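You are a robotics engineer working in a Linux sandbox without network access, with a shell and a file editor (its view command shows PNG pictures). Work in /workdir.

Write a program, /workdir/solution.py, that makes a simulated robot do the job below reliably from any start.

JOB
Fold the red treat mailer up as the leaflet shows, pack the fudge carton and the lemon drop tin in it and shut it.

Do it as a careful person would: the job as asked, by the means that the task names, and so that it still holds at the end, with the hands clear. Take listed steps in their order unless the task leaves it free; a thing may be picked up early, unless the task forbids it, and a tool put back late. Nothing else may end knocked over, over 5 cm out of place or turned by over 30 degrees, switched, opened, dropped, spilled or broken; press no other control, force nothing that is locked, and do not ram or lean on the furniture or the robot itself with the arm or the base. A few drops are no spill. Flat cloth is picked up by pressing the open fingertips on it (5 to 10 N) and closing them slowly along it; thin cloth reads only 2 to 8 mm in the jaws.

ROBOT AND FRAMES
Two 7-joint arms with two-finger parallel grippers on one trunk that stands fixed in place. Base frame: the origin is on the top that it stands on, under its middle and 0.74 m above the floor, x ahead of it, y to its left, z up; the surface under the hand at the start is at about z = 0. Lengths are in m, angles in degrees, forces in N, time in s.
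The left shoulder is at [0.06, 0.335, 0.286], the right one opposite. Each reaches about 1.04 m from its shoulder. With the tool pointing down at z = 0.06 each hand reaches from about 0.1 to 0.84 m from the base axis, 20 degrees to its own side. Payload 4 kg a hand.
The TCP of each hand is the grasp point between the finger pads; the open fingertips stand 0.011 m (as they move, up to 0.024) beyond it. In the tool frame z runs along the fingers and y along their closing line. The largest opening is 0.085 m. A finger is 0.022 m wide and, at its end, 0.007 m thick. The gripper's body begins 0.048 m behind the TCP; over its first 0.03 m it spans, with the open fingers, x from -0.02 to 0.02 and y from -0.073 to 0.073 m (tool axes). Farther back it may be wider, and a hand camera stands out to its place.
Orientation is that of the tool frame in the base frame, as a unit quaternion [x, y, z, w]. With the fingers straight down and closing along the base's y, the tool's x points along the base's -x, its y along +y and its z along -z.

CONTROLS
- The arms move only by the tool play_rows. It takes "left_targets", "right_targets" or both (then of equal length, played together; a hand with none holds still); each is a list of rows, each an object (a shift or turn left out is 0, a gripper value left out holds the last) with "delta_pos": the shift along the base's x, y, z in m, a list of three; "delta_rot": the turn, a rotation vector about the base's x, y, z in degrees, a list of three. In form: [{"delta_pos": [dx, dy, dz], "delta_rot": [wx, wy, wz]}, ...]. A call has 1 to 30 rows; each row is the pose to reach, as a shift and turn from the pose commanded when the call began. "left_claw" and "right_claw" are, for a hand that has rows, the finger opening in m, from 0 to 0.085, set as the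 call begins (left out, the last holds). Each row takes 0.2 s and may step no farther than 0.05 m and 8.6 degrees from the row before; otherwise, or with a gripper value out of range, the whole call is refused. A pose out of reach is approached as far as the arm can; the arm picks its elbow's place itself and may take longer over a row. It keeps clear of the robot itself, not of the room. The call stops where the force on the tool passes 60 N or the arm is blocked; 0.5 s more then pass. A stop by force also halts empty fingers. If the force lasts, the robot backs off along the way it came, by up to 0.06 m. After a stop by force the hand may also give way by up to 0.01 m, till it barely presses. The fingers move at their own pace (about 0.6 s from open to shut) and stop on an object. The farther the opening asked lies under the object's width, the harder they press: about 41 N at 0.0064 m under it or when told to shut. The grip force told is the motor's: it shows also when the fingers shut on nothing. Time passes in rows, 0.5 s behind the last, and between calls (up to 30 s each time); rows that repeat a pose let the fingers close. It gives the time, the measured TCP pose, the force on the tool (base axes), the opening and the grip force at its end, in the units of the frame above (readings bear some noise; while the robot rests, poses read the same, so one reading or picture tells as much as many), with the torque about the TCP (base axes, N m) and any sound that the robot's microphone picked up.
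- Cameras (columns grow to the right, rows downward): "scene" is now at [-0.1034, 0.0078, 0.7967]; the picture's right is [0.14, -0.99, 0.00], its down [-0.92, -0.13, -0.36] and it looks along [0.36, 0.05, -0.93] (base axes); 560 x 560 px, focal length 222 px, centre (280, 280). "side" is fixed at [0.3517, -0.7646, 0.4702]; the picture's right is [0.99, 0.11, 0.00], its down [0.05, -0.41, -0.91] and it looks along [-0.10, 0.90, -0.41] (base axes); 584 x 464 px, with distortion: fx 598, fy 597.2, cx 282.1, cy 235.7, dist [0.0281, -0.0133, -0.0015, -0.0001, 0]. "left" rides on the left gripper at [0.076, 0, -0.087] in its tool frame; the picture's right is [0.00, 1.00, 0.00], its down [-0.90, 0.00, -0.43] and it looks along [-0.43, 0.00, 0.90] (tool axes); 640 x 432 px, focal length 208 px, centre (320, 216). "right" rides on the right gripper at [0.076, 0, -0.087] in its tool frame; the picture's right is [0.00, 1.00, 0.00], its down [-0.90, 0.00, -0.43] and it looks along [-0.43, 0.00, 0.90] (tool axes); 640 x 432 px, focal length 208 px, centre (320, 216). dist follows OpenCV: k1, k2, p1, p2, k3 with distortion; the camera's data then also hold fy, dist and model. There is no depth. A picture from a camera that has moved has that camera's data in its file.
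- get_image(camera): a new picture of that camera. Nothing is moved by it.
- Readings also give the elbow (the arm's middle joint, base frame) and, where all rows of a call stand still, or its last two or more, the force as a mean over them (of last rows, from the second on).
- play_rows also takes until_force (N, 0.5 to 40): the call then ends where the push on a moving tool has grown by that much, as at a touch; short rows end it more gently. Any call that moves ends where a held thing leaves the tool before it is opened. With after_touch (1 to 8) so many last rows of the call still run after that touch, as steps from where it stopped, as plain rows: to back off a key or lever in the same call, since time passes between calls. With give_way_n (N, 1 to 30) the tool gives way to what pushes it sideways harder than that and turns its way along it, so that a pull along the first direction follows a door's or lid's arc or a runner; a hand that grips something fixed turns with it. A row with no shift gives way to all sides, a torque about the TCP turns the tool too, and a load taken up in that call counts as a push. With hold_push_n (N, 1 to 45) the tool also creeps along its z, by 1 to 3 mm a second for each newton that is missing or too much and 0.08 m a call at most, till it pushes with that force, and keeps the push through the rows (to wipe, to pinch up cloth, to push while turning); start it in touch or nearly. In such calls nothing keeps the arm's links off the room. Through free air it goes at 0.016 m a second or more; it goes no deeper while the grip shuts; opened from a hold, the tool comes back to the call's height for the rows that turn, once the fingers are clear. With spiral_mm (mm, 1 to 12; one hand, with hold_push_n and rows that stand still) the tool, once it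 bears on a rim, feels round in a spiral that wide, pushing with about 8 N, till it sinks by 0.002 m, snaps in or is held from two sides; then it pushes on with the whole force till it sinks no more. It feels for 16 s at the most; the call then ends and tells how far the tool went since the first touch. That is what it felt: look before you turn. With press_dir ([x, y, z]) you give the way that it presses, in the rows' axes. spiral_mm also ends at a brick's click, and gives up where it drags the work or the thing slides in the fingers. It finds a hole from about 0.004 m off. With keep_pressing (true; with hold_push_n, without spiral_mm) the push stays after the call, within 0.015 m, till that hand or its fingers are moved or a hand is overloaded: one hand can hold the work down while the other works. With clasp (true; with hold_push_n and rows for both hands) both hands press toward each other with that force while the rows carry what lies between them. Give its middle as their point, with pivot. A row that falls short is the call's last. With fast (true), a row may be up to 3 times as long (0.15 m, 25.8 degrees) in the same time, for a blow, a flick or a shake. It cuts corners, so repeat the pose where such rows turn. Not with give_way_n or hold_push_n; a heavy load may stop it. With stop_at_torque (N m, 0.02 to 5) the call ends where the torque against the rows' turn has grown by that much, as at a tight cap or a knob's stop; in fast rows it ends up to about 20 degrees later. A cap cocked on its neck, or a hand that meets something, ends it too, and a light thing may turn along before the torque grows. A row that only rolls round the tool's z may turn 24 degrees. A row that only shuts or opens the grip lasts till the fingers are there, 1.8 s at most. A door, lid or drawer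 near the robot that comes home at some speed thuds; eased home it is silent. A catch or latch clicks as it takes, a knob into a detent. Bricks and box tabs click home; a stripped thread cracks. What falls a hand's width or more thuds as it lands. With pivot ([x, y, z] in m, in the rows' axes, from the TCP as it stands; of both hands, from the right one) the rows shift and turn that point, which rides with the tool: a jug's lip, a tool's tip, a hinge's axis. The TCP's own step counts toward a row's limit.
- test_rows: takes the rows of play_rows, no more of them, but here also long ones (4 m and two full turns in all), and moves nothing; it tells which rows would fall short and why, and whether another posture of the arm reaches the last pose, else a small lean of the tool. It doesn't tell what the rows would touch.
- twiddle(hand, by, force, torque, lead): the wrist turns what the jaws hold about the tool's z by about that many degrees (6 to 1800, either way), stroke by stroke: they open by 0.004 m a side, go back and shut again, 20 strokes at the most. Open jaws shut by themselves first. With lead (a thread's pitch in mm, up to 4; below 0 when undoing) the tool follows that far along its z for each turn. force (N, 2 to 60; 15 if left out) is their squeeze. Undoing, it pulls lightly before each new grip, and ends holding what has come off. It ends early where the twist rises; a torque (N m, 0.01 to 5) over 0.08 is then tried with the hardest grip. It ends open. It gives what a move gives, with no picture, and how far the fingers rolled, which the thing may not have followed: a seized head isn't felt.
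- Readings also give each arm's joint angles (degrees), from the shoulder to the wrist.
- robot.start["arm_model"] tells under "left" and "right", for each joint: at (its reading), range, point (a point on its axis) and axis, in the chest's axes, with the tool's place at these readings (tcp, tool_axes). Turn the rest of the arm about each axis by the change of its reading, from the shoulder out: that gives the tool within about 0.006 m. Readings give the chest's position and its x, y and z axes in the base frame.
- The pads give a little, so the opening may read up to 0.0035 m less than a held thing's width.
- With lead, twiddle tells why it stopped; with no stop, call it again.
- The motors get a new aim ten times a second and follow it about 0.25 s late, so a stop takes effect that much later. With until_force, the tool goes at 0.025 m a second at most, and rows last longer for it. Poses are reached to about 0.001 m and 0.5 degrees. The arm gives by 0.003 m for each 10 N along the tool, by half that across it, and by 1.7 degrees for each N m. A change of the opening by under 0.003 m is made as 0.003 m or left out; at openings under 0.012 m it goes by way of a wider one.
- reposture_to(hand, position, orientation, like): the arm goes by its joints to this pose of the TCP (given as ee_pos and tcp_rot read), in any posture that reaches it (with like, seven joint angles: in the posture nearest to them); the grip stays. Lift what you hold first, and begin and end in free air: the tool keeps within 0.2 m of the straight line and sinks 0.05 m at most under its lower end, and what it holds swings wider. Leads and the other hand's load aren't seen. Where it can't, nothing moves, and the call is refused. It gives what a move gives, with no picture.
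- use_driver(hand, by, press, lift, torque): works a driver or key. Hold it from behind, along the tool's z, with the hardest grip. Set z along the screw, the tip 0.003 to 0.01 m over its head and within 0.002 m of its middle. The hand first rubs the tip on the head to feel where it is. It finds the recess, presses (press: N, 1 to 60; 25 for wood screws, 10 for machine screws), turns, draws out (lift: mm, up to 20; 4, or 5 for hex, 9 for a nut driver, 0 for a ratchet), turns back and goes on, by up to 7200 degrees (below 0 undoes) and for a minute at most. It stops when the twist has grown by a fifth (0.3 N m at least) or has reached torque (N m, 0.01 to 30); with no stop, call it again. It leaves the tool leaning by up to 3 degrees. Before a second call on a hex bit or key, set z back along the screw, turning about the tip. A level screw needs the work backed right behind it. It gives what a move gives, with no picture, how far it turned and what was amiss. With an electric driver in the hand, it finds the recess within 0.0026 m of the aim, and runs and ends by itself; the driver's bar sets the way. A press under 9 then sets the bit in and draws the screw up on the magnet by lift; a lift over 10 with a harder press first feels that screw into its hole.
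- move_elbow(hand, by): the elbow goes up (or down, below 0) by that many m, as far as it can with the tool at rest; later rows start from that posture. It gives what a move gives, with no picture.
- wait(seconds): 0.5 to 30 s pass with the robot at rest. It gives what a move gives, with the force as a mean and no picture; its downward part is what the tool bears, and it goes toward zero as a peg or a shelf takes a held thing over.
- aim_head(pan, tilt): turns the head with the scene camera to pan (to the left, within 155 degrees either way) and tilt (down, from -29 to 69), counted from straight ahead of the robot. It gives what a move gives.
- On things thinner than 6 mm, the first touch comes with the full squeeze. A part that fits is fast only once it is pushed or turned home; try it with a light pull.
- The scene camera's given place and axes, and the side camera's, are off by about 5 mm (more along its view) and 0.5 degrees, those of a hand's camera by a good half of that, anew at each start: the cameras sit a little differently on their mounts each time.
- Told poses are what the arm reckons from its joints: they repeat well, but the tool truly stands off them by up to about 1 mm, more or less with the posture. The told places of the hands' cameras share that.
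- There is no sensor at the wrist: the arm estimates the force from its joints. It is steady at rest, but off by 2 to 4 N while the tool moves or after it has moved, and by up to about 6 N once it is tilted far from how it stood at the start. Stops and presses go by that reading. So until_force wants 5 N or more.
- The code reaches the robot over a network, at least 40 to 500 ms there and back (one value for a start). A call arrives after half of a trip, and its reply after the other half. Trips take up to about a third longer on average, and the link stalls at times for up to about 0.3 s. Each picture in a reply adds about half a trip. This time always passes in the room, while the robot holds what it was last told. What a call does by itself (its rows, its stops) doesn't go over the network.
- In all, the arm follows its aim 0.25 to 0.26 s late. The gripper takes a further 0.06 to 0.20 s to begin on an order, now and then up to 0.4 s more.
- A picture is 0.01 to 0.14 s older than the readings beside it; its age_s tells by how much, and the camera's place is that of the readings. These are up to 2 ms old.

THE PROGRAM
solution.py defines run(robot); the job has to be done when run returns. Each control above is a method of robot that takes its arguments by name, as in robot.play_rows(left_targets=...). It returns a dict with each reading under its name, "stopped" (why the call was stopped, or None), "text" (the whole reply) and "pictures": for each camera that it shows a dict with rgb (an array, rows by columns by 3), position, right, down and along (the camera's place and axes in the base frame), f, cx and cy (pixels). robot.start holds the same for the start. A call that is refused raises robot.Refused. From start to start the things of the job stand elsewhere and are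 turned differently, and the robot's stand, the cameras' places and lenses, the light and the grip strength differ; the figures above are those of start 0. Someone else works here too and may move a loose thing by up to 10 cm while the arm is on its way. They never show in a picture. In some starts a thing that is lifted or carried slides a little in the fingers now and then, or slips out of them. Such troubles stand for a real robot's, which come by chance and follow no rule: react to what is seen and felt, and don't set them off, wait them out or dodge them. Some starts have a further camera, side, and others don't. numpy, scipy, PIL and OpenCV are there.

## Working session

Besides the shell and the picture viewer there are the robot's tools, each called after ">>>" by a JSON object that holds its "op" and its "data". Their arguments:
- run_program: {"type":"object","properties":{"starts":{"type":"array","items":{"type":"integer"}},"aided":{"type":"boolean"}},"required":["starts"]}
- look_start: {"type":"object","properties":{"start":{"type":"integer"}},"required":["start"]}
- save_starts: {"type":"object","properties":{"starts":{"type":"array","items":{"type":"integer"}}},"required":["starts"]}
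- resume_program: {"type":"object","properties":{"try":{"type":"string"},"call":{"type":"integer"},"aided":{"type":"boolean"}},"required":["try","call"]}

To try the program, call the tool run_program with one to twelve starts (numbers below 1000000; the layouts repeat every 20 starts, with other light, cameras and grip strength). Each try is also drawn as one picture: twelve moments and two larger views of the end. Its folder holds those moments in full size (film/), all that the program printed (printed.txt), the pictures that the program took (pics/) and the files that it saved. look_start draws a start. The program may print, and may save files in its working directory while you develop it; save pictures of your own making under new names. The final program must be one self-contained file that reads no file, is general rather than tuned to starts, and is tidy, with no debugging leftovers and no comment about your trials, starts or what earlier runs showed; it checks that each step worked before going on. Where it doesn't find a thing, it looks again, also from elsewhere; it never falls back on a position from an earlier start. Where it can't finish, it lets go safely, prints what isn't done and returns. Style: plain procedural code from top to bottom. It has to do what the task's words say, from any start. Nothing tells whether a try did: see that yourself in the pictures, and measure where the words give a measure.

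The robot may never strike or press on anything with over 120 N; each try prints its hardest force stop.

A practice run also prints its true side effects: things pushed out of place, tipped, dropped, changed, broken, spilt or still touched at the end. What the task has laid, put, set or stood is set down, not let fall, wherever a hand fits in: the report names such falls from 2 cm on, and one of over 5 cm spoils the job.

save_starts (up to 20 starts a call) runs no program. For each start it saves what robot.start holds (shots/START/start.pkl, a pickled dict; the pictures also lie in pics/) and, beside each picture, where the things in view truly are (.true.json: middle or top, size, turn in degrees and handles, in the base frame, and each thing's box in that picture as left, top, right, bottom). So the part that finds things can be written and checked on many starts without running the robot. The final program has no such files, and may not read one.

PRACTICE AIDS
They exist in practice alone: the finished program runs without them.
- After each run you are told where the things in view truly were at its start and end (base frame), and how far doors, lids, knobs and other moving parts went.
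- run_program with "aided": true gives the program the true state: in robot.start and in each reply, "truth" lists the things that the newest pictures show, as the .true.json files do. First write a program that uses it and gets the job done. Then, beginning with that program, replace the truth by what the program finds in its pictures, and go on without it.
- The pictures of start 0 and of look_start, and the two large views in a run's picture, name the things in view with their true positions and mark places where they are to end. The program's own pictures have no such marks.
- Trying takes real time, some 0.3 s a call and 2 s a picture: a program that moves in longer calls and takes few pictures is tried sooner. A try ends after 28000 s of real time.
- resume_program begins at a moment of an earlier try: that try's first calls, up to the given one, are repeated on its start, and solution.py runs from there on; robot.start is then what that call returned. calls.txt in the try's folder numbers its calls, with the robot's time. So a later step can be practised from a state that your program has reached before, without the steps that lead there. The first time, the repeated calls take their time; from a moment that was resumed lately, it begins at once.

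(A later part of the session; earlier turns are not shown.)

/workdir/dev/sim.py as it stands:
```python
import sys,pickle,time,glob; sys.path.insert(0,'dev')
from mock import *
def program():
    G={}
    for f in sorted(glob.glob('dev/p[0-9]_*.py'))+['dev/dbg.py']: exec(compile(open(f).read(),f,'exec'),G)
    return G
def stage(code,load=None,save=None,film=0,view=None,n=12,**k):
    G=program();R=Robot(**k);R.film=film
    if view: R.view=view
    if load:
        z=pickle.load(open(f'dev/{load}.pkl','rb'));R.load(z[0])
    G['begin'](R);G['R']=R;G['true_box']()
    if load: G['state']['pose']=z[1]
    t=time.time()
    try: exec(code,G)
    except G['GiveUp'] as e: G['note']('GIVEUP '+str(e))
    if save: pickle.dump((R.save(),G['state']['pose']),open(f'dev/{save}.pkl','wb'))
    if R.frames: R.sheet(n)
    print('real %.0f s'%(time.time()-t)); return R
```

```bash
cd /workdir; cat dev/p0_core.py dev/p3_fold.py dev/dbg.py t.py
```

```text
import numpy as np
import cv2
from scipy.optimize import least_squares
from scipy.spatial.transform import Rotation

# ---------------------------------------------------------------- moving the hands
# A hand pose is [x, y, z, turn, lean_x, lean_y] in the base frame: the TCP, the compass direction of the
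# camera side of the hand, and how far the wrist leans toward +x and +y.

HANDS = ("left", "right")
TURN_FROM = {"left": -225.0, "right": -135.0}   # the wrist's travel spans a full turn from here
FINGERS_DOWN = Rotation.from_euler("x", 180, degrees=True)
CARD = 3.1

state = {}


class GiveUp(Exception):
    """A step could not be brought about."""


def unit(angle):
    return np.array([np.cos(np.radians(angle)), np.sin(np.radians(angle))])


def turned(points, angle):
    c, s = unit(angle)
    return np.asarray(points, float) @ np.array([[c, s], [-s, c]])


def wrap(angle):
    return (angle + 180.0) % 360.0 - 180.0


def orientation(pose):
    lean = Rotation.from_rotvec([-pose[5], pose[4], 0.0], degrees=True)
    return lean * Rotation.from_euler("z", pose[3], degrees=True) * FINGERS_DOWN


def tip_length(opening):
    """How far the fingertips stand beyond the TCP."""
    return np.sqrt(57.5 ** 2 - (opening / 2 - 5.7) ** 2) - 33.2


def measured(hand):
    reading = state["reading"]
    rot = Rotation.from_quat(reading[hand + "_tcp_rot"])
    tail = rot.apply([0, 0, -1.0])
    lean = tail[:2] / max(np.hypot(*tail[:2]), 1e-9) * np.degrees(np.arccos(np.clip(tail[2], -1, 1)))
    side = (Rotation.from_rotvec([lean[1], -lean[0], 0.0], degrees=True) * rot).apply([1.0, 0, 0])
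    near = state["pose"][hand][3] if hand in state["pose"] else TURN_FROM[hand] + 180
    turn = near + wrap(np.degrees(np.arctan2(side[1], side[0])) - near)
    return np.r_[1000 * np.array(reading[hand + "_ee_pos"]), turn, lean]


def force(hand):
    return np.array(state["reading"][hand + "_force"], float)


def opening(hand):
    return 1000 * state["reading"][hand + "_gripper_width"]


def at(hand, tip, turn, lean=(0, 0), jaws=0.0, nose=(0, 0), frame=None):
    """Pose that puts the fingertips' middle, or the point 'nose' (tool x, y) beside it, at 'tip' of a frame."""
    x, y, yaw = state["box"] if frame is None else frame
    pose = np.zeros(6)
    pose[3] = TURN_FROM[hand] + (turn + yaw - TURN_FROM[hand]) % 360
    pose[4:] = turned(lean, yaw)
    pose[:3] = np.r_[turned(tip[:2], yaw) + (x, y), tip[2]] - orientation(pose).apply([*nose, tip_length(jaws)])
    return pose


def raised(pose, by):
    return pose + np.array([0, 0, by, 0, 0, 0])


def in_rows(start, way, speed, count=None):
    """Even steps along the waypoints: 'speed' mm a second at the most, and within a row's turn."""
    knots = np.array([start, *way])
    steps = np.diff(knots, axis=0)
    spin = np.hypot(steps[:, 4], steps[:, 5]) + np.abs(steps[:, 3])
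    length = np.maximum(np.linalg.norm(steps[:, :3], axis=1) / (0.2 * speed), spin / 8.2)
    if count is None:
        cuts = np.maximum(np.ceil(length - 1e-6), 1).astype(int)
        return [a + step * (i + 1) / n for a, step, n in zip(knots, steps, cuts) for i in range(n)]
    along = np.r_[0, np.cumsum(length + 1e-6)]
    return [np.array([np.interp(t, along, column) for column in knots.T])
            for t in np.linspace(0, along[-1], count + 1)[1:]]


def play(rows, jaws, **options):
    """One call of play_rows for each 30 rows; False if the robot stopped it."""
    for first in range(0, len(next(iter(rows.values()))), 30):
        args = dict(options)
        for hand, poses in rows.items():
            start = state["pose"][hand]
            back = orientation(start).inv()
            args[hand + "_targets"] = [
                {"delta_pos": ((pose[:3] - start[:3]) / 1000).tolist(),
                 "delta_rot": (orientation(pose) * back).as_rotvec(degrees=True).tolist()}
                for pose in poses[first:first + 30]]
            state["pose"][hand] = poses[first:first + 30][-1]
            if first == 0 and jaws.get(hand) is not None:
                args[hand + "_claw"] = float(jaws[hand]) / 1000
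        state["reading"] = state["robot"].play_rows(**args)
        if state["reading"]["stopped"]:
            for hand in rows:
                state["pose"][hand] = measured(hand)
            return False
    return True


def go(hand, way, speed=200.0, jaws=None, pause=0.0, **options):
    """Move one hand along waypoints, then stay there for 'pause' seconds."""
    rows = in_rows(state["pose"][hand], way, speed)
    done = play({hand: rows + rows[-1:] * int(round(pause / 0.2))}, {hand: jaws}, **options)
    if not done and "until_force" not in options:
        raise GiveUp("the %s hand was stopped: %s" % (hand, state["reading"]["stopped"]))
    return done


def fly(ways, speed=220.0, jaws=None):
    """Move one or both hands along waypoints that end in free air, and make sure they got there."""
    rows = {hand: in_rows(state["pose"][hand], way, speed) for hand, way in ways.items()}
    count = max(len(poses) for poses in rows.values())
    if not play({hand: poses + poses[-1:] * (count - len(poses)) for hand, poses in rows.items()}, jaws or {}):
        raise GiveUp("a hand was stopped on its way: %s" % state["reading"]["stopped"])
    for hand, way in ways.items():
        for attempt in range(3):
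            off = measured(hand) - way[-1]
            if np.linalg.norm(off[:3]) < 2.0 and np.abs(off[3:]).max() < 1.5:
                break
            if attempt == 2:
                raise GiveUp("the %s hand does not get to its place" % hand)
            state["pose"][hand] = measured(hand)
            go(hand, way[-1:], 100.0)


def set_jaws(hand, width, pause=0.4):
    go(hand, [state["pose"][hand]], jaws=width, pause=pause)


def over(hand, pose, height):
    """Waypoints up to a height, across, and down to the pose."""
    here = state["pose"][hand]
    up, across = raised(here, max(height - here[2], 0)), raised(pose, max(height - pose[2], 0))
    return [up, across, pose]


def press(hand, pose, newtons=25.0):
    """Lower the fingertips onto the card at this pose until the arm's give bears on it with about that force."""
    before = force(hand)[2]
    go(hand, [raised(pose, 3)], 120.0)
    go(hand, [raised(pose, -0.3 * newtons)], 25.0)
    if force(hand)[2] - before < 0.4 * newtons:
        raise GiveUp("the %s hand finds nothing to press on" % hand)

# ---------------------------------------------------------------- folding

def flap_pose(hand, hinge, out, corner, lean, turn):
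    """Shut fingers behind a flap, their leading corner at (outward, up) from the flap's hinge."""
    nose = -11.0 if abs(wrap(turn - out)) < 90 else 11.0
    return at(hand, np.r_[hinge + corner[0] * unit(out), corner[1]], turn, lean * unit(out), nose=(nose, 0))


def behind_flap(hand, hinge, out, length, angle, overlap, lean, turn):
    """Pose in which the fingers bear a flap at this angle, reaching 'overlap' past its free edge."""
    edge = length * unit(angle) + CARD / 2 * unit(angle - 90) + (0, CARD / 2)
    return flap_pose(hand, hinge, out, edge - overlap * unit(max(angle, 90 - lean)), lean, turn)


def peel(hand, hinge, out, length, turn, to=40.0):
    """Lift a flat flap by friction: a steady push on its cut edge while the fingertips rise along its arc."""
    inward = np.r_[-unit(out + state["box"][2]), 0.0]
    for attempt in range(4):
        fly({hand: [flap_pose(hand, hinge, out, (length + 6, 6), 0, turn)]}, 120.0)
        start = flap_pose(hand, hinge, out, (length + 3, -1.0), 0, turn)
        go(hand, [start], 30.0)
        arc = [start + np.r_[inward * length * (1 - unit(a)[0]) + (0, 0, length * unit(a)[1]), 0, 0, 0]
               for a in np.arange(4.0, to + 0.1, 4.0)]
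        play({hand: [start] * 7 + arc}, {}, hold_push_n=7, press_dir=inward.tolist())
        crept = (measured(hand) - arc[-1])[:3] @ inward
        held = crept < 9 and force(hand) @ inward < -3
        note("peel", hand, crept, force(hand) @ inward, force(hand)[2], held)
        state["pose"][hand] = measured(hand)
        fly({hand: [flap_pose(hand, hinge, out, (length + 8, length * unit(to)[1] + 3), 0, turn)]}, 100.0)
        if held:
            return
    raise GiveUp("a flap does not come off the table")


def swing_up(hand, hinge, out, length, turn, to, pause):
    """Get the fingers under a peeled flap, carry it to an angle and hold it there for the crease to set."""
    def pose(angle):
        return behind_flap(hand, hinge, out, length, angle, np.interp(angle, [12, 35], [8, 11]),
                           np.interp(angle, [12, 35], [5, 25]), turn)
    go(hand, [flap_pose(hand, hinge, out, (length + 8, 4), 5, turn)], 120.0)
    way = [pose(a) for a in np.linspace(12, to, int(to / 8))]
    go(hand, way, 50.0, pause=pause)
    note("swung", hand, force(hand))
    return way[::-1]


def fold_front_wall():
    hinge = np.array([25.0, -51.4])
    hold = at("left", (0, 10, CARD), 90, (0, 25), jaws=85)
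    fly({"left": over("left", raised(hold, 20), 60),
         "right": over("right", flap_pose("right", hinge, -90, (70, 20), 0, -90), 110)},
        jaws={"left": 85, "right": 0})
    press("left", hold)
    peel("right", hinge, -90, 58, -90)
    note("peeled")
    back = swing_up("right", hinge, -90, 58, -90, 137, 5.0)
    fly({"right": back[1:9:2] + [flap_pose("right", hinge, -90, (45, 60), 20, -90)]}, 120.0)
    note("front wall")


def fold_back_wall():
    # Raise the tuck flap to serve as a handle.
    hinge = np.array([0.0, 209.1])
    hold = at("right", (0, 5, CARD), -90, (0, -30), jaws=85)
    fly({"left": [raised(state["pose"]["left"], 40), flap_pose("left", hinge, 90, (64, 60), 0, 90),
                  flap_pose("left", hinge, 90, (64, 20), 0, 90)]}, jaws={"left": 0})
    fly({"right": over("right", raised(hold, 20), 100)}, jaws={"right": 85})
    press("right", hold, 30)
    peel("left", hinge, 90, 52, 90)
    note("peeled")
    back = swing_up("left", hinge, 90, 52, 90, 108, 1.0)
    fly({"left": back[1:6:2] + [flap_pose("left", hinge, 90, (50, 70), 10, 90)]}, 120.0)
    note("tuck")
    fly({"left": [at("left", (0, 212, 62), 0, jaws=0), at("left", (0, 212, 22), 0)]}, jaws={"left": 85})
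    set_jaws("left", 0, 0.8)
    note("gripped", opening("left"))

    # Draw lid and back wall upright by it.
    def drawn(angle):
        crease = np.array([51.4, CARD / 2]) + np.interp(angle, [0, 30], [157.7, 155.0]) * unit(angle)
        tilt = np.interp(angle, [0, 45, 105], [90, 95, 120])
        y, z = crease + 20.5 * unit(tilt)
        return at("left", (0, y, z), 0, (0, 90 - tilt))
    go("left", [drawn(a) for a in np.linspace(0, 105, 15)], 110.0, pause=2.0)
    note("drawn", force("left"), force("right"))
    go("left", [drawn(a) for a in np.linspace(98, 63, 6)], 150.0)
    set_jaws("left", 85)
    side = at("right", (178, 0, CARD), 0, (10, 0), jaws=65)
    fly({"left": [raised(state["pose"]["left"], 60), at("left", (55, 230, 190), 90, (0, 20))],
         "right": over("right", raised(side, 20), 110)}, jaws={"right": 65})
    note("let go")

    # Push the wall on from behind, past upright, so that it springs back to nearly upright.
    press("right", side, 28)
    hinge = np.array([55.0, 51.4])
    fly({"left": [flap_pose("left", hinge, 90, (150, 90), 40, 90), flap_pose("left", hinge, 90, (105, 36), 54, 90)]},
        jaws={"left": 0})
    way = [behind_flap("left", hinge, 90, 58, a, 11, np.interp(a, [80, 137], [54, 35]), 90)
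           for a in np.linspace(50, 138, 12)]
    go("left", way, 70.0, pause=5.0)
    note("swung", force("left"))
    fly({"left": way[-3:3:-2] + [flap_pose("left", hinge, 90, (95, 70), 45, 90)]}, 120.0)
    note("back wall")

# ---- development only
SHORT = {"front wall": "fw", "back wall": "bw", "lid": "lid", "tuck flap": "tf"}
def true_now(cams=("side",)):
    seen = {}
    for c in cams:
        for t in state["robot"].get_image(camera=c).get("truth") or []:
            n = t["name"].replace("red treat mailer ", "")
            seen[SHORT.get(n, "".join(w[0] for w in n.split()) if "now" in t and " " in n else n)] = t
    return seen
def note(what, *vals):
    r = state["reading"]
    s = " ".join(str(np.round(v, 1)) if not isinstance(v, (str, bool, np.bool_)) else str(v) for v in vals)
    if hasattr(state["robot"], "touch") or what in LOOK:
        T = true_now(LOOK.get(what, ("side",))); m = T.get("red treat mailer")
        if m:
            d = turned(1000 * np.array(m["centre"][:2]) - state["box"][:2], -state["box"][2])
            s += " | off %.1f %.1f %.1f tilt %d" % (*d, wrap(m["yaw"] - state["box"][2]), m["tilt"])
        s += " " + " ".join("%s=%.0f" % (n, t["now"]) for n, t in sorted(T.items()) if abs(t.get("now", 0)) > 1.5)
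    if hasattr(state["robot"], "touch"):
        s += "\n      touch " + " ".join("%s~%s:%.0f" % (a.replace("left_", "L").replace("right_", "R"), b, f) for (a, b), f in state["robot"].touch.items() if f > .5 and not ("pad" in a and b in ("floor", "table"))); state["robot"].touch.clear()
    else:
        s += " | elb L%s R%s q7 %d %d" % (np.round(np.array(r["left_elbow"][1:]) * 100).astype(int), np.round(np.array(r["right_elbow"][1:]) * 100).astype(int), r["left_joint angles"][6], r["right_joint angles"][6])
    print("%4.0f %s %s" % (r["time_s"], what, s))
def true_box(cams=("scene",)):
    m = true_now(cams)["red treat mailer"]
    state["box"] = np.array([1000 * m["centre"][0], 1000 * m["centre"][1], m["yaw"]])
def begin(robot):
    state.update(robot=robot, reading=robot.start, pose={})
    for h in HANDS: state["pose"][h] = measured(h)
LOOK = {}
exec(open('dev/sim.py').read())
stage('fold_front_wall();fold_back_wall()',save='walls',film=3,view=(0,0,.75,(0,60,0)),n=20)
```

```bash
cd /workdir; cat dev/mock.py dev/sim.py
```

```text
"""Local stand-in: floating grippers + hinged card. Same call API as the robot (no arms, no pictures)."""
import numpy as np, mujoco, cv2
from scipy.spatial.transform import Rotation as Ro
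from PIL import Image
HT=1.55
def mir(P): return [(-x,y) for x,y in P]
def rect(x0,x1,y0,y1): return [(x0,y0),(x1,y0),(x1,y1),(x0,y1)]
EAR=[(90,54),(133,54),(137,58),(137,91),(114,105.5),(90,107)]
WING=[(82,112),(92,113.5),(103,119),(116,132),(131,154),(131,185),(82,202)]
PAN={'floor':(None,rect(-93.3,93.3,-51.4,51.4),None,None,0),
 'fw':('floor',rect(-90,90,-109.4,-51.4),(0,-51.4),(-1,0),180),
 'bw':('floor',rect(-90,90,51.4,109.4),(0,51.4),(1,0),180),
 'lid':('bw',rect(-82,82,109.4,209.1),(0,109.4),(1,0),164),
 'tf':('lid',[(-77,209.1),(77,209.1),(77,245),(71,256),(60,261),(-60,261),(-71,256),(-77,245)],(0,209.1),(1,0),154)}
for n,s in (('r',1),('l',-1)):
    f=(lambda P:P) if s>0 else mir
    PAN[n+'be']=('bw',f(EAR),(90*s,0),(0,-s),53)
    PAN[n+'fe']=('fw',f([(x,-y) for x,y in EAR]),(90*s,0),(0,-s),53)
    PAN[n+'lw']=('lid',f(WING),(82*s,0),(0,-s),90)
    PAN[n+'ow']=('floor',f(rect(93.3,151.3,-53,53)),(93.3*s,0),(0,-s),103)
    PAN[n+'wt']=(n+'ow',f(rect(151.3,158,-49,49)),(151.3*s,0),(0,-s),98)
    PAN[n+'iw']=(n+'wt',f([(158,-48.5),(213.8,-45.5),(213.8,45.5),(158,48.5)]),(158*s,0),(0,-s),97)
def v(*a): return ' '.join('%g'%(x/1000) for x in a)
def xml(box,items,mu):
    A='';
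    def body(n):
        nonlocal A
        par,P,h,ax,L=PAN[n]
        A+=f'<mesh name="{n}" vertex="{" ".join(v(x,y,z) for x,y in P for z in (-HT,HT))}"/>'
        s=f'<body name="{n}"'+(f' pos="{v(box[0],box[1],HT)}" euler="0 0 {box[2]}"><freejoint name="box"/>' if par is None else f'><joint name="{n}" pos="{v(*h,0)}" axis="{ax[0]} {ax[1]} 0" range="-10 178" stiffness="{.22*L/180}" damping="{.012*L/180}" armature="2e-5"/>')
        s+=f'<geom name="{n}" type="mesh" mesh="{n}" density="150" friction="{mu}" rgba=".8 .15 .12 1"/>'
        return s+''.join(body(c) for c in PAN if PAN[c][0]==n)+'</body>'
    B=body('floor');ACT='';EQ='';EX=''
    for n in 'rl': EX+=f'<exclude body1="{n}ow" body2="{n}iw"/><exclude body1="floor" body2="{n}iw"/>'
    for h,bit in (('left',2),('right',4)):
        c=f'contype="{bit}" conaffinity="{7-bit}" rgba=".2 .2 .2 1" mass="0.01"'
        def bx(n,x0,x1,y0,y1,h0,h1,e=''): return f'<geom name="{h}_{n}" type="box" pos="{v((x0+x1)/2,(y0+y1)/2,-(h0+h1)/2)}" size="{v(abs(x1-x0)/2,abs(y1-y0)/2,abs(h1-h0)/2)}" {c} {e}/>'
        def hull(n,P,x):
            nonlocal A
            A+=f'<mesh name="{h}_{n}" vertex="{" ".join(v(xx,y,-hh) for y,hh in P for xx in (-x,x))}"/>'
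            return f'<geom name="{h}_{n}" type="mesh" mesh="{h}_{n}" {c} friction="0.6"/>'
        B+=f'<body name="{h}_t" mocap="true"><site name="{h}_t"/></body><body name="{h}" gravcomp="1"><joint type="free" name="{h}" damping="0"/><inertial pos="0 0 0" mass="0.5" diaginertia=".004 .004 .004"/><site name="{h}"/>'
        B+=hull('palm',[(-19,49),(19,49),(39,80),(37,100),(-37,100),(-39,80)],12)+f'<geom name="{h}_cyl" type="cylinder" pos="0 0 -.2" size=".038 .1" {c}/>'
        B+=bx('back',-56,-30,-16,16,85,121)+bx('cam',63,98,-15,15,84,113)+bx('stalk',37,70,-8,8,102,122)+bx('vis',37,76,-46,46,135,166)+f'<geom name="{h}_wrist" type="sphere" pos="0 0 -.309" size=".065" {c}/>'
        for k,s in (('a',1),('b',-1)):
            m=lambda P:[(s*y,hh) for y,hh in P]
            B+=f'<body gravcomp="1"><joint name="{h}{k}3" pos="{v(0,s*30.6,-83.5)}" axis="{s} 0 0" armature="1e-3"/>'+hull('coup'+k,m([(63,37),(73,37),(68,92),(56,92),(54,80)]),17)+hull('drv'+k,m([(30,78),(60,82),(60,93),(30,89)]),7)+'</body>'
            B+=f'<body gravcomp="1"><joint name="{h}{k}1" pos="{v(0,s*13.2,-77.5)}" axis="{s} 0 0" armature="1e-3" damping=".3"/>'+hull('link'+k,m([(46,29),(55,36),(17,82),(9,74)]),19)
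            B+=f'<body gravcomp="1"><joint name="{h}{k}2" pos="{v(0,s*50.2,-33.5)}" axis="{s} 0 0" armature="1e-3"/>'+bx('pad'+k,-11,11,s*42.7,s*49.7,-11,26.5,'friction="0.9" priority="1" solref="0.004 1" solimp=".95 .99 .001"')+hull('bk'+k,m([(49.7,-4.5),(54.5,-4.5),(55.5,30),(49.7,30)]),10)+hull('fol'+k,m([(47,27),(55,27),(72,34),(72,44),(47,40)]),13)+'</body></body>'
            EQ+=f'<joint joint1="{h}{k}2" joint2="{h}{k}1" polycoef="0 -1 0 0 0" solref=".004 1" solimp=".99 .999 .001"/><joint joint1="{h}{k}3" joint2="{h}{k}1" polycoef="0 1 0 0 0" solref=".004 1" solimp=".99 .999 .001"/>'
        EQ+=f'<joint joint1="{h}b1" joint2="{h}a1" polycoef="0 1 0 0 0" solref=".004 1" solimp=".99 .999 .001"/>'
        B+='</body>'
        for i,kp in enumerate((5000,5000,3300,34,34,34)):
            ACT+=f'<position site="{h}" refsite="{h}_t" gear="{" ".join("1" if j==i else "0" for j in range(6))}" kp="{kp}"/>'
        ACT+=f'<position joint="{h}a1" kp="60" forcerange="-4 4"/>'
    (cx,cy,ca),(tx,ty)=items
    B+=f'<body name="carton" pos="{v(cx,cy,9)}" euler="0 0 {ca}"><freejoint/><geom name="carton" type="box" size="{v(47.5,21,9)}" mass=".06" friction="{mu}" rgba=".1 .1 .6 1"/></body><body name="tin" pos="{v(tx,ty,8.5)}"><freejoint/><geom name="tin" type="cylinder" size="{v(25.5,8.5)}" mass=".035" friction="{mu}" rgba=".9 .8 .1 1"/></body>'
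    for n in 'rl': EQ+=f'<connect name="{n}tab" body1="{n}iw" body2="floor" anchor="0 0 0" active="false" solref=".01 1"/>'
    return f'<mujoco><option timestep="0.002" integrator="implicitfast" cone="elliptic" impratio="10"/><default><geom solref=".006 1" solimp=".95 .99 .001"/></default><asset>{A}</asset><worldbody><geom name="table" type="plane" size="2 2 1" friction="{mu}"/>{B}</worldbody><contact>{EX}</contact><equality>{EQ}</equality><actuator>{ACT}</actuator></mujoco>'
class Refused(Exception): pass
class Robot:
    Refused=Refused
    def __init__(s,box=(295,-40,0),items=((200,-330,0),(400,-330)),mu=0.45,keep=0.58,iso=1.0):
        s.m=m=mujoco.MjModel.from_xml_string(xml(box,items,mu)); s.d=d=mujoco.MjData(m)
        s.J=[n for n in PAN if n!='floor']; s.qa=np.array([m.joint(n).qposadr[0] for n in s.J]); s.mx=np.zeros(len(s.J)); s.keep=keep; s.iso=iso
        s.cmd={};s.w={};s.wc={};s.log=[];s.touch={};s.frames=[]
        for h,y in (('left',.2),('right',-.2)):
            s.cmd[h]=(np.array([.43,y,.3]),Ro.from_quat([0,1,0,0])); a=m.joint(h).qposadr[0]; d.qpos[a:a+7]=[.43,y,.3,0,0,1,0]; s.w[h]=s.wc[h]=.085
            a=m.joint(h).dofadr[0]; m.dof_damping[a:a+6]=[90,90,90,.7,.7,.7]
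        s.aim=dict(s.cmd); s.tick(10); s.start=s.read()
    def save(s): return dict(q=s.d.qpos.copy(),t=s.d.time,sp=s.m.qpos_spring.copy(),mx=s.mx.copy(),cmd=dict(s.cmd),w=dict(s.w),eq=s.d.eq_active.copy(),ed=s.m.eq_data.copy())
    def load(s,z):
        s.d.qpos[:]=z['q'];s.d.time=z['t'];s.m.qpos_spring[:]=z['sp'];s.mx=z['mx'].copy();s.cmd=dict(z['cmd']);s.aim=dict(s.cmd);s.w=dict(z['w']);s.wc=dict(s.w);s.d.eq_active[:]=z['eq'];s.m.eq_data[:]=z['ed'];s.tick(1);s.start=s.read()
    def ang(s): return dict(zip(s.J,np.degrees(s.d.qpos[s.qa])))
    def tick(s,n=1):
        m,d=s.m,s.d
        for _ in range(n):
            for i,h in enumerate(('left','right')):
                d.mocap_pos[i]=s.aim[h][0]; d.mocap_quat[i]=np.roll(s.aim[h][1].as_quat(),1)
                s.wc[h]+=np.clip(s.w[h]-s.wc[h],-.003,.003)
                d.ctrl[7*i+6]=np.arcsin(37/57.5)-np.arcsin((s.wc[h]*500-5.7-(2 if s.wc[h]<.001 else 0))/57.5)
            mujoco.mj_step(m,d,10)
            q=np.degrees(d.qpos[s.qa]);q0=np.degrees(m.qpos_spring[s.qa]); s.mx=np.maximum(s.mx,q)
            e=q-q0; lim=9+(1-s.keep)*np.where(e>0,np.maximum(q,s.mx*s.iso),s.mx*s.iso)
            q0+=np.sign(e)*(np.maximum(abs(e)-lim,0)+np.maximum(np.minimum(abs(e),lim)-.82*lim,0)*.02/2.5); m.qpos_spring[s.qa]=np.radians(q0)
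            for k,sg in (('r',1),('l',-1)):
                E=m.equality(k+'tab').id
                if not d.eq_active[E] and q[s.J.index(k+'iw')]>50:
                    b=d.body(k+'iw');f=d.body('floor');p=f.xmat.reshape(3,3).T@(b.xpos+b.xmat.reshape(3,3)@[sg*.2138,0,0]-f.xpos)
                    if abs(p[0]-sg*.0866)<.0015 and p[2]<.0045: m.eq_data[E][:6]=[sg*.2138,0,0,sg*.0866,0,.0022]; d.eq_active[E]=1; s.sound='a click'
            for i in range(d.ncon):
                a,b=m.geom(d.contact[i].geom1).name,m.geom(d.contact[i].geom2).name
                if '_' in a+b:
                    f=np.zeros(6);mujoco.mj_contactForce(m,d,i,f);k=tuple(sorted((a,b),key=lambda n:'_' not in n))
                    if f[0]>.05: s.touch[k]=max(s.touch.get(k,0),f[0])
    sound=None
    def pose(s,h): b=s.d.body(h); return b.xpos.copy(),Ro.from_quat(np.roll(b.xquat,-1))
    def force(s,h):
        i=7*(h=='right'); return -s.aim[h][1].apply(s.d.actuator_force[i:i+3])
    def read(s,stopped=None):
        r=dict(stopped=stopped,time_s=s.d.time,text='sound: '+s.sound if s.sound else '',pictures={},truth=s.truth()); s.sound=None
        for h in s.cmd:
            p,R=s.pose(h); a=s.d.joint(h+'a1').qpos[0]
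            r.update({h+'_ee_pos':list(p),h+'_tcp_rot':list(R.as_quat()),h+'_force':list(s.force(h)),h+'_gripper_width':max(0,(57.5*np.sin(np.arcsin(37/57.5)-a)+5.7)/500),h+'_grasp_force':abs(s.d.actuator_force[7*(h=='right')+6])*10,h+'_elbow':[0.2,0.0,0.6],h+'_joint angles':[0]*7})
        return r
    def truth(s):
        T=[]
        for n,b in (('red treat mailer','floor'),('fudge carton','carton'),('lemon drop tin','tin')):
            b=s.d.body(b);M=b.xmat.reshape(3,3);T.append(dict(name=n,centre=list(np.round(b.xpos,4)),yaw=round(np.degrees(np.arctan2(M[1,0],M[0,0])),1),tilt=round(np.degrees(np.arccos(min(1,M[2,2]))))))
        return T+[dict(name=n,now=a) for n,a in s.ang().items()]
    def get_image(s,camera): return dict(stopped=None,text='',pictures={},truth=s.truth())
    def aim_head(s,**k): return s.read()
    def wait(s,seconds): s.tick(int(seconds*50)+20); return s.read()
    def play_rows(s,left_targets=None,right_targets=None,left_claw=None,right_claw=None,until_force=None,hold_push_n=None,press_dir=None,fast=False):
        T={h:t for h,t in (('left',left_targets),('right',right_targets)) if t}
        for h,w in (('left',left_claw),('right',right_claw)):
            if w is not None: assert h in T and 0<=w<=.085; s.w[h]=w
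        P={h:[s.cmd[h]]+[(s.cmd[h][0]+r['delta_pos'],Ro.from_rotvec(r['delta_rot'],degrees=True)*s.cmd[h][1]) for r in T[h]] for h in T}
        n=len(next(iter(T.values()))); assert 1<=n<=30 and all(len(t)==n for t in T.values())
        for h in T:
            for a,b in zip(P[h],P[h][1:]):
                assert np.linalg.norm(a[0]-b[0])<=.05 and np.degrees((b[1]*a[1].inv()).magnitude())<=8.6,'row too long'
                s.log.append((h,*b))
            P[h]+=[P[h][-1]]*3
        off=np.zeros(3);F0={h:s.force(h) for h in T};stop=None
        for i in range(n+3):
            k=10 if not until_force else max(10,int(max(np.linalg.norm(P[h][i+1][0]-P[h][i][0]) for h in T)/.0005))
            for j in range(k):
                for h in T:
                    (p0,R0),(p1,R1)=P[h][i:i+2];t=(j+1)/k
                    if hold_push_n: off+=np.array(press_dir)*np.clip((hold_push_n+s.force(h)@press_dir)*.002,-.016,.016)*.02
                    s.aim[h]=(p0+(p1-p0)*t+off,Ro.from_rotvec((R1*R0.inv()).as_rotvec()*t)*R0)
                s.tick()
                for h in T:
                    if np.linalg.norm(s.force(h))>60: stop='force'
                    if until_force and np.linalg.norm(s.force(h)-F0[h])>until_force: stop='touch'
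                if stop: break
            if stop: break
            if s.film and i%s.film==s.film-1: s.snap()
        for h in T: s.cmd[h]=s.aim[h]=(s.pose(h)[0],s.aim[h][1]) if stop else s.aim[h]
        s.tick(10); return s.read(stop)
    film=0; view=(-90,15)
    def snap(s,label=''):
        m,d=s.m,s.d;f=d.body('floor');M=f.xmat.reshape(3,3);yaw=np.arctan2(M[1,0],M[0,0]);az,el=np.radians(s.view[:2]);az+=yaw
        e=np.array([np.cos(az)*np.cos(el),np.sin(az)*np.cos(el),np.sin(el)]);r=np.array([-np.sin(az),np.cos(az),0]);u=np.cross(e,r);sc=s.view[2] if len(s.view)>2 else 1.0
        c=np.array([*f.xpos[:2],.085/sc])+(M@np.array(s.view[3])/1000 if len(s.view)>3 else 0);im=np.full((260,380,3),235,np.uint8);L=[]
        for g in range(1,m.ngeom):
            t=m.geom_type[g];z=m.geom_size[g]
            if t==7: i=m.geom_dataid[g];V=m.mesh_vert[m.mesh_vertadr[i]:m.mesh_vertadr[i]+m.mesh_vertnum[i]]
            elif t==6: V=np.array([(a,b,k) for a in(-1,1) for b in(-1,1) for k in(-1,1)])*z
            elif t==5: V=np.array([(z[0]*np.cos(a),z[0]*np.sin(a),k*z[1]) for a in np.arange(12)*np.pi/6 for k in(-1,1)])
            else: continue
            V=V@d.geom_xmat[g].reshape(3,3).T+d.geom_xpos[g]-c;n=m.geom(g).name
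            L.append(((V@e).mean()-(n=='floor'),cv2.convexHull((16*np.c_[190+V@r*1000*sc,130-V@u*1000*sc]).astype(np.int32)),(90,140,220) if n.startswith('left_') else (90,200,120) if n.startswith('right_') else tuple(int(255*x) for x in m.geom_rgba[g][:3])))
        for _,H,col in sorted(L,key=lambda a:a[0]):
            o=im.copy();cv2.fillConvexPoly(o,H,col,16,4);im=cv2.addWeighted(o,.55,im,.45,0);cv2.polylines(im,[H],True,(0,0,0),1,16,4)
        cv2.putText(im,'%.1f %s'%(d.time,label),(3,12),0,.42,(0,0,0));s.frames.append(im)
    def sheet(s,n=12,cols=4):
        F=[s.frames[i] for i in np.unique(np.linspace(0,len(s.frames)-1,n).astype(int))];F+=[F[0]*0]*(-len(F)%cols)
        Image.fromarray(np.vstack([np.hstack(F[i:i+cols]) for i in range(0,len(F),cols)])).save('v.png')
import sys,pickle,time,glob; sys.path.insert(0,'dev')
from mock import *
def program():
    G={}
    for f in sorted(glob.glob('dev/p[0-9]_*.py'))+['dev/dbg.py']: exec(compile(open(f).read(),f,'exec'),G)
    return G
def stage(code,load=None,save=None,film=0,view=None,n=12,**k):
    G=program();R=Robot(**k);R.film=film
    if view: R.view=view
    if load:
        z=pickle.load(open(f'dev/{load}.pkl','rb'));R.load(z[0])
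    G['begin'](R);G['R']=R;G['true_box']()
    if load: G['state']['pose']=z[1]
    t=time.time()
    try: exec(code,G)
    except G['GiveUp'] as e: G['note']('GIVEUP '+str(e))
    if save: pickle.dump((R.save(),G['state']['pose']),open(f'dev/{save}.pkl','wb'))
    if R.frames: R.sheet(n)
    print('real %.0f s'%(time.time()-t)); return R
```

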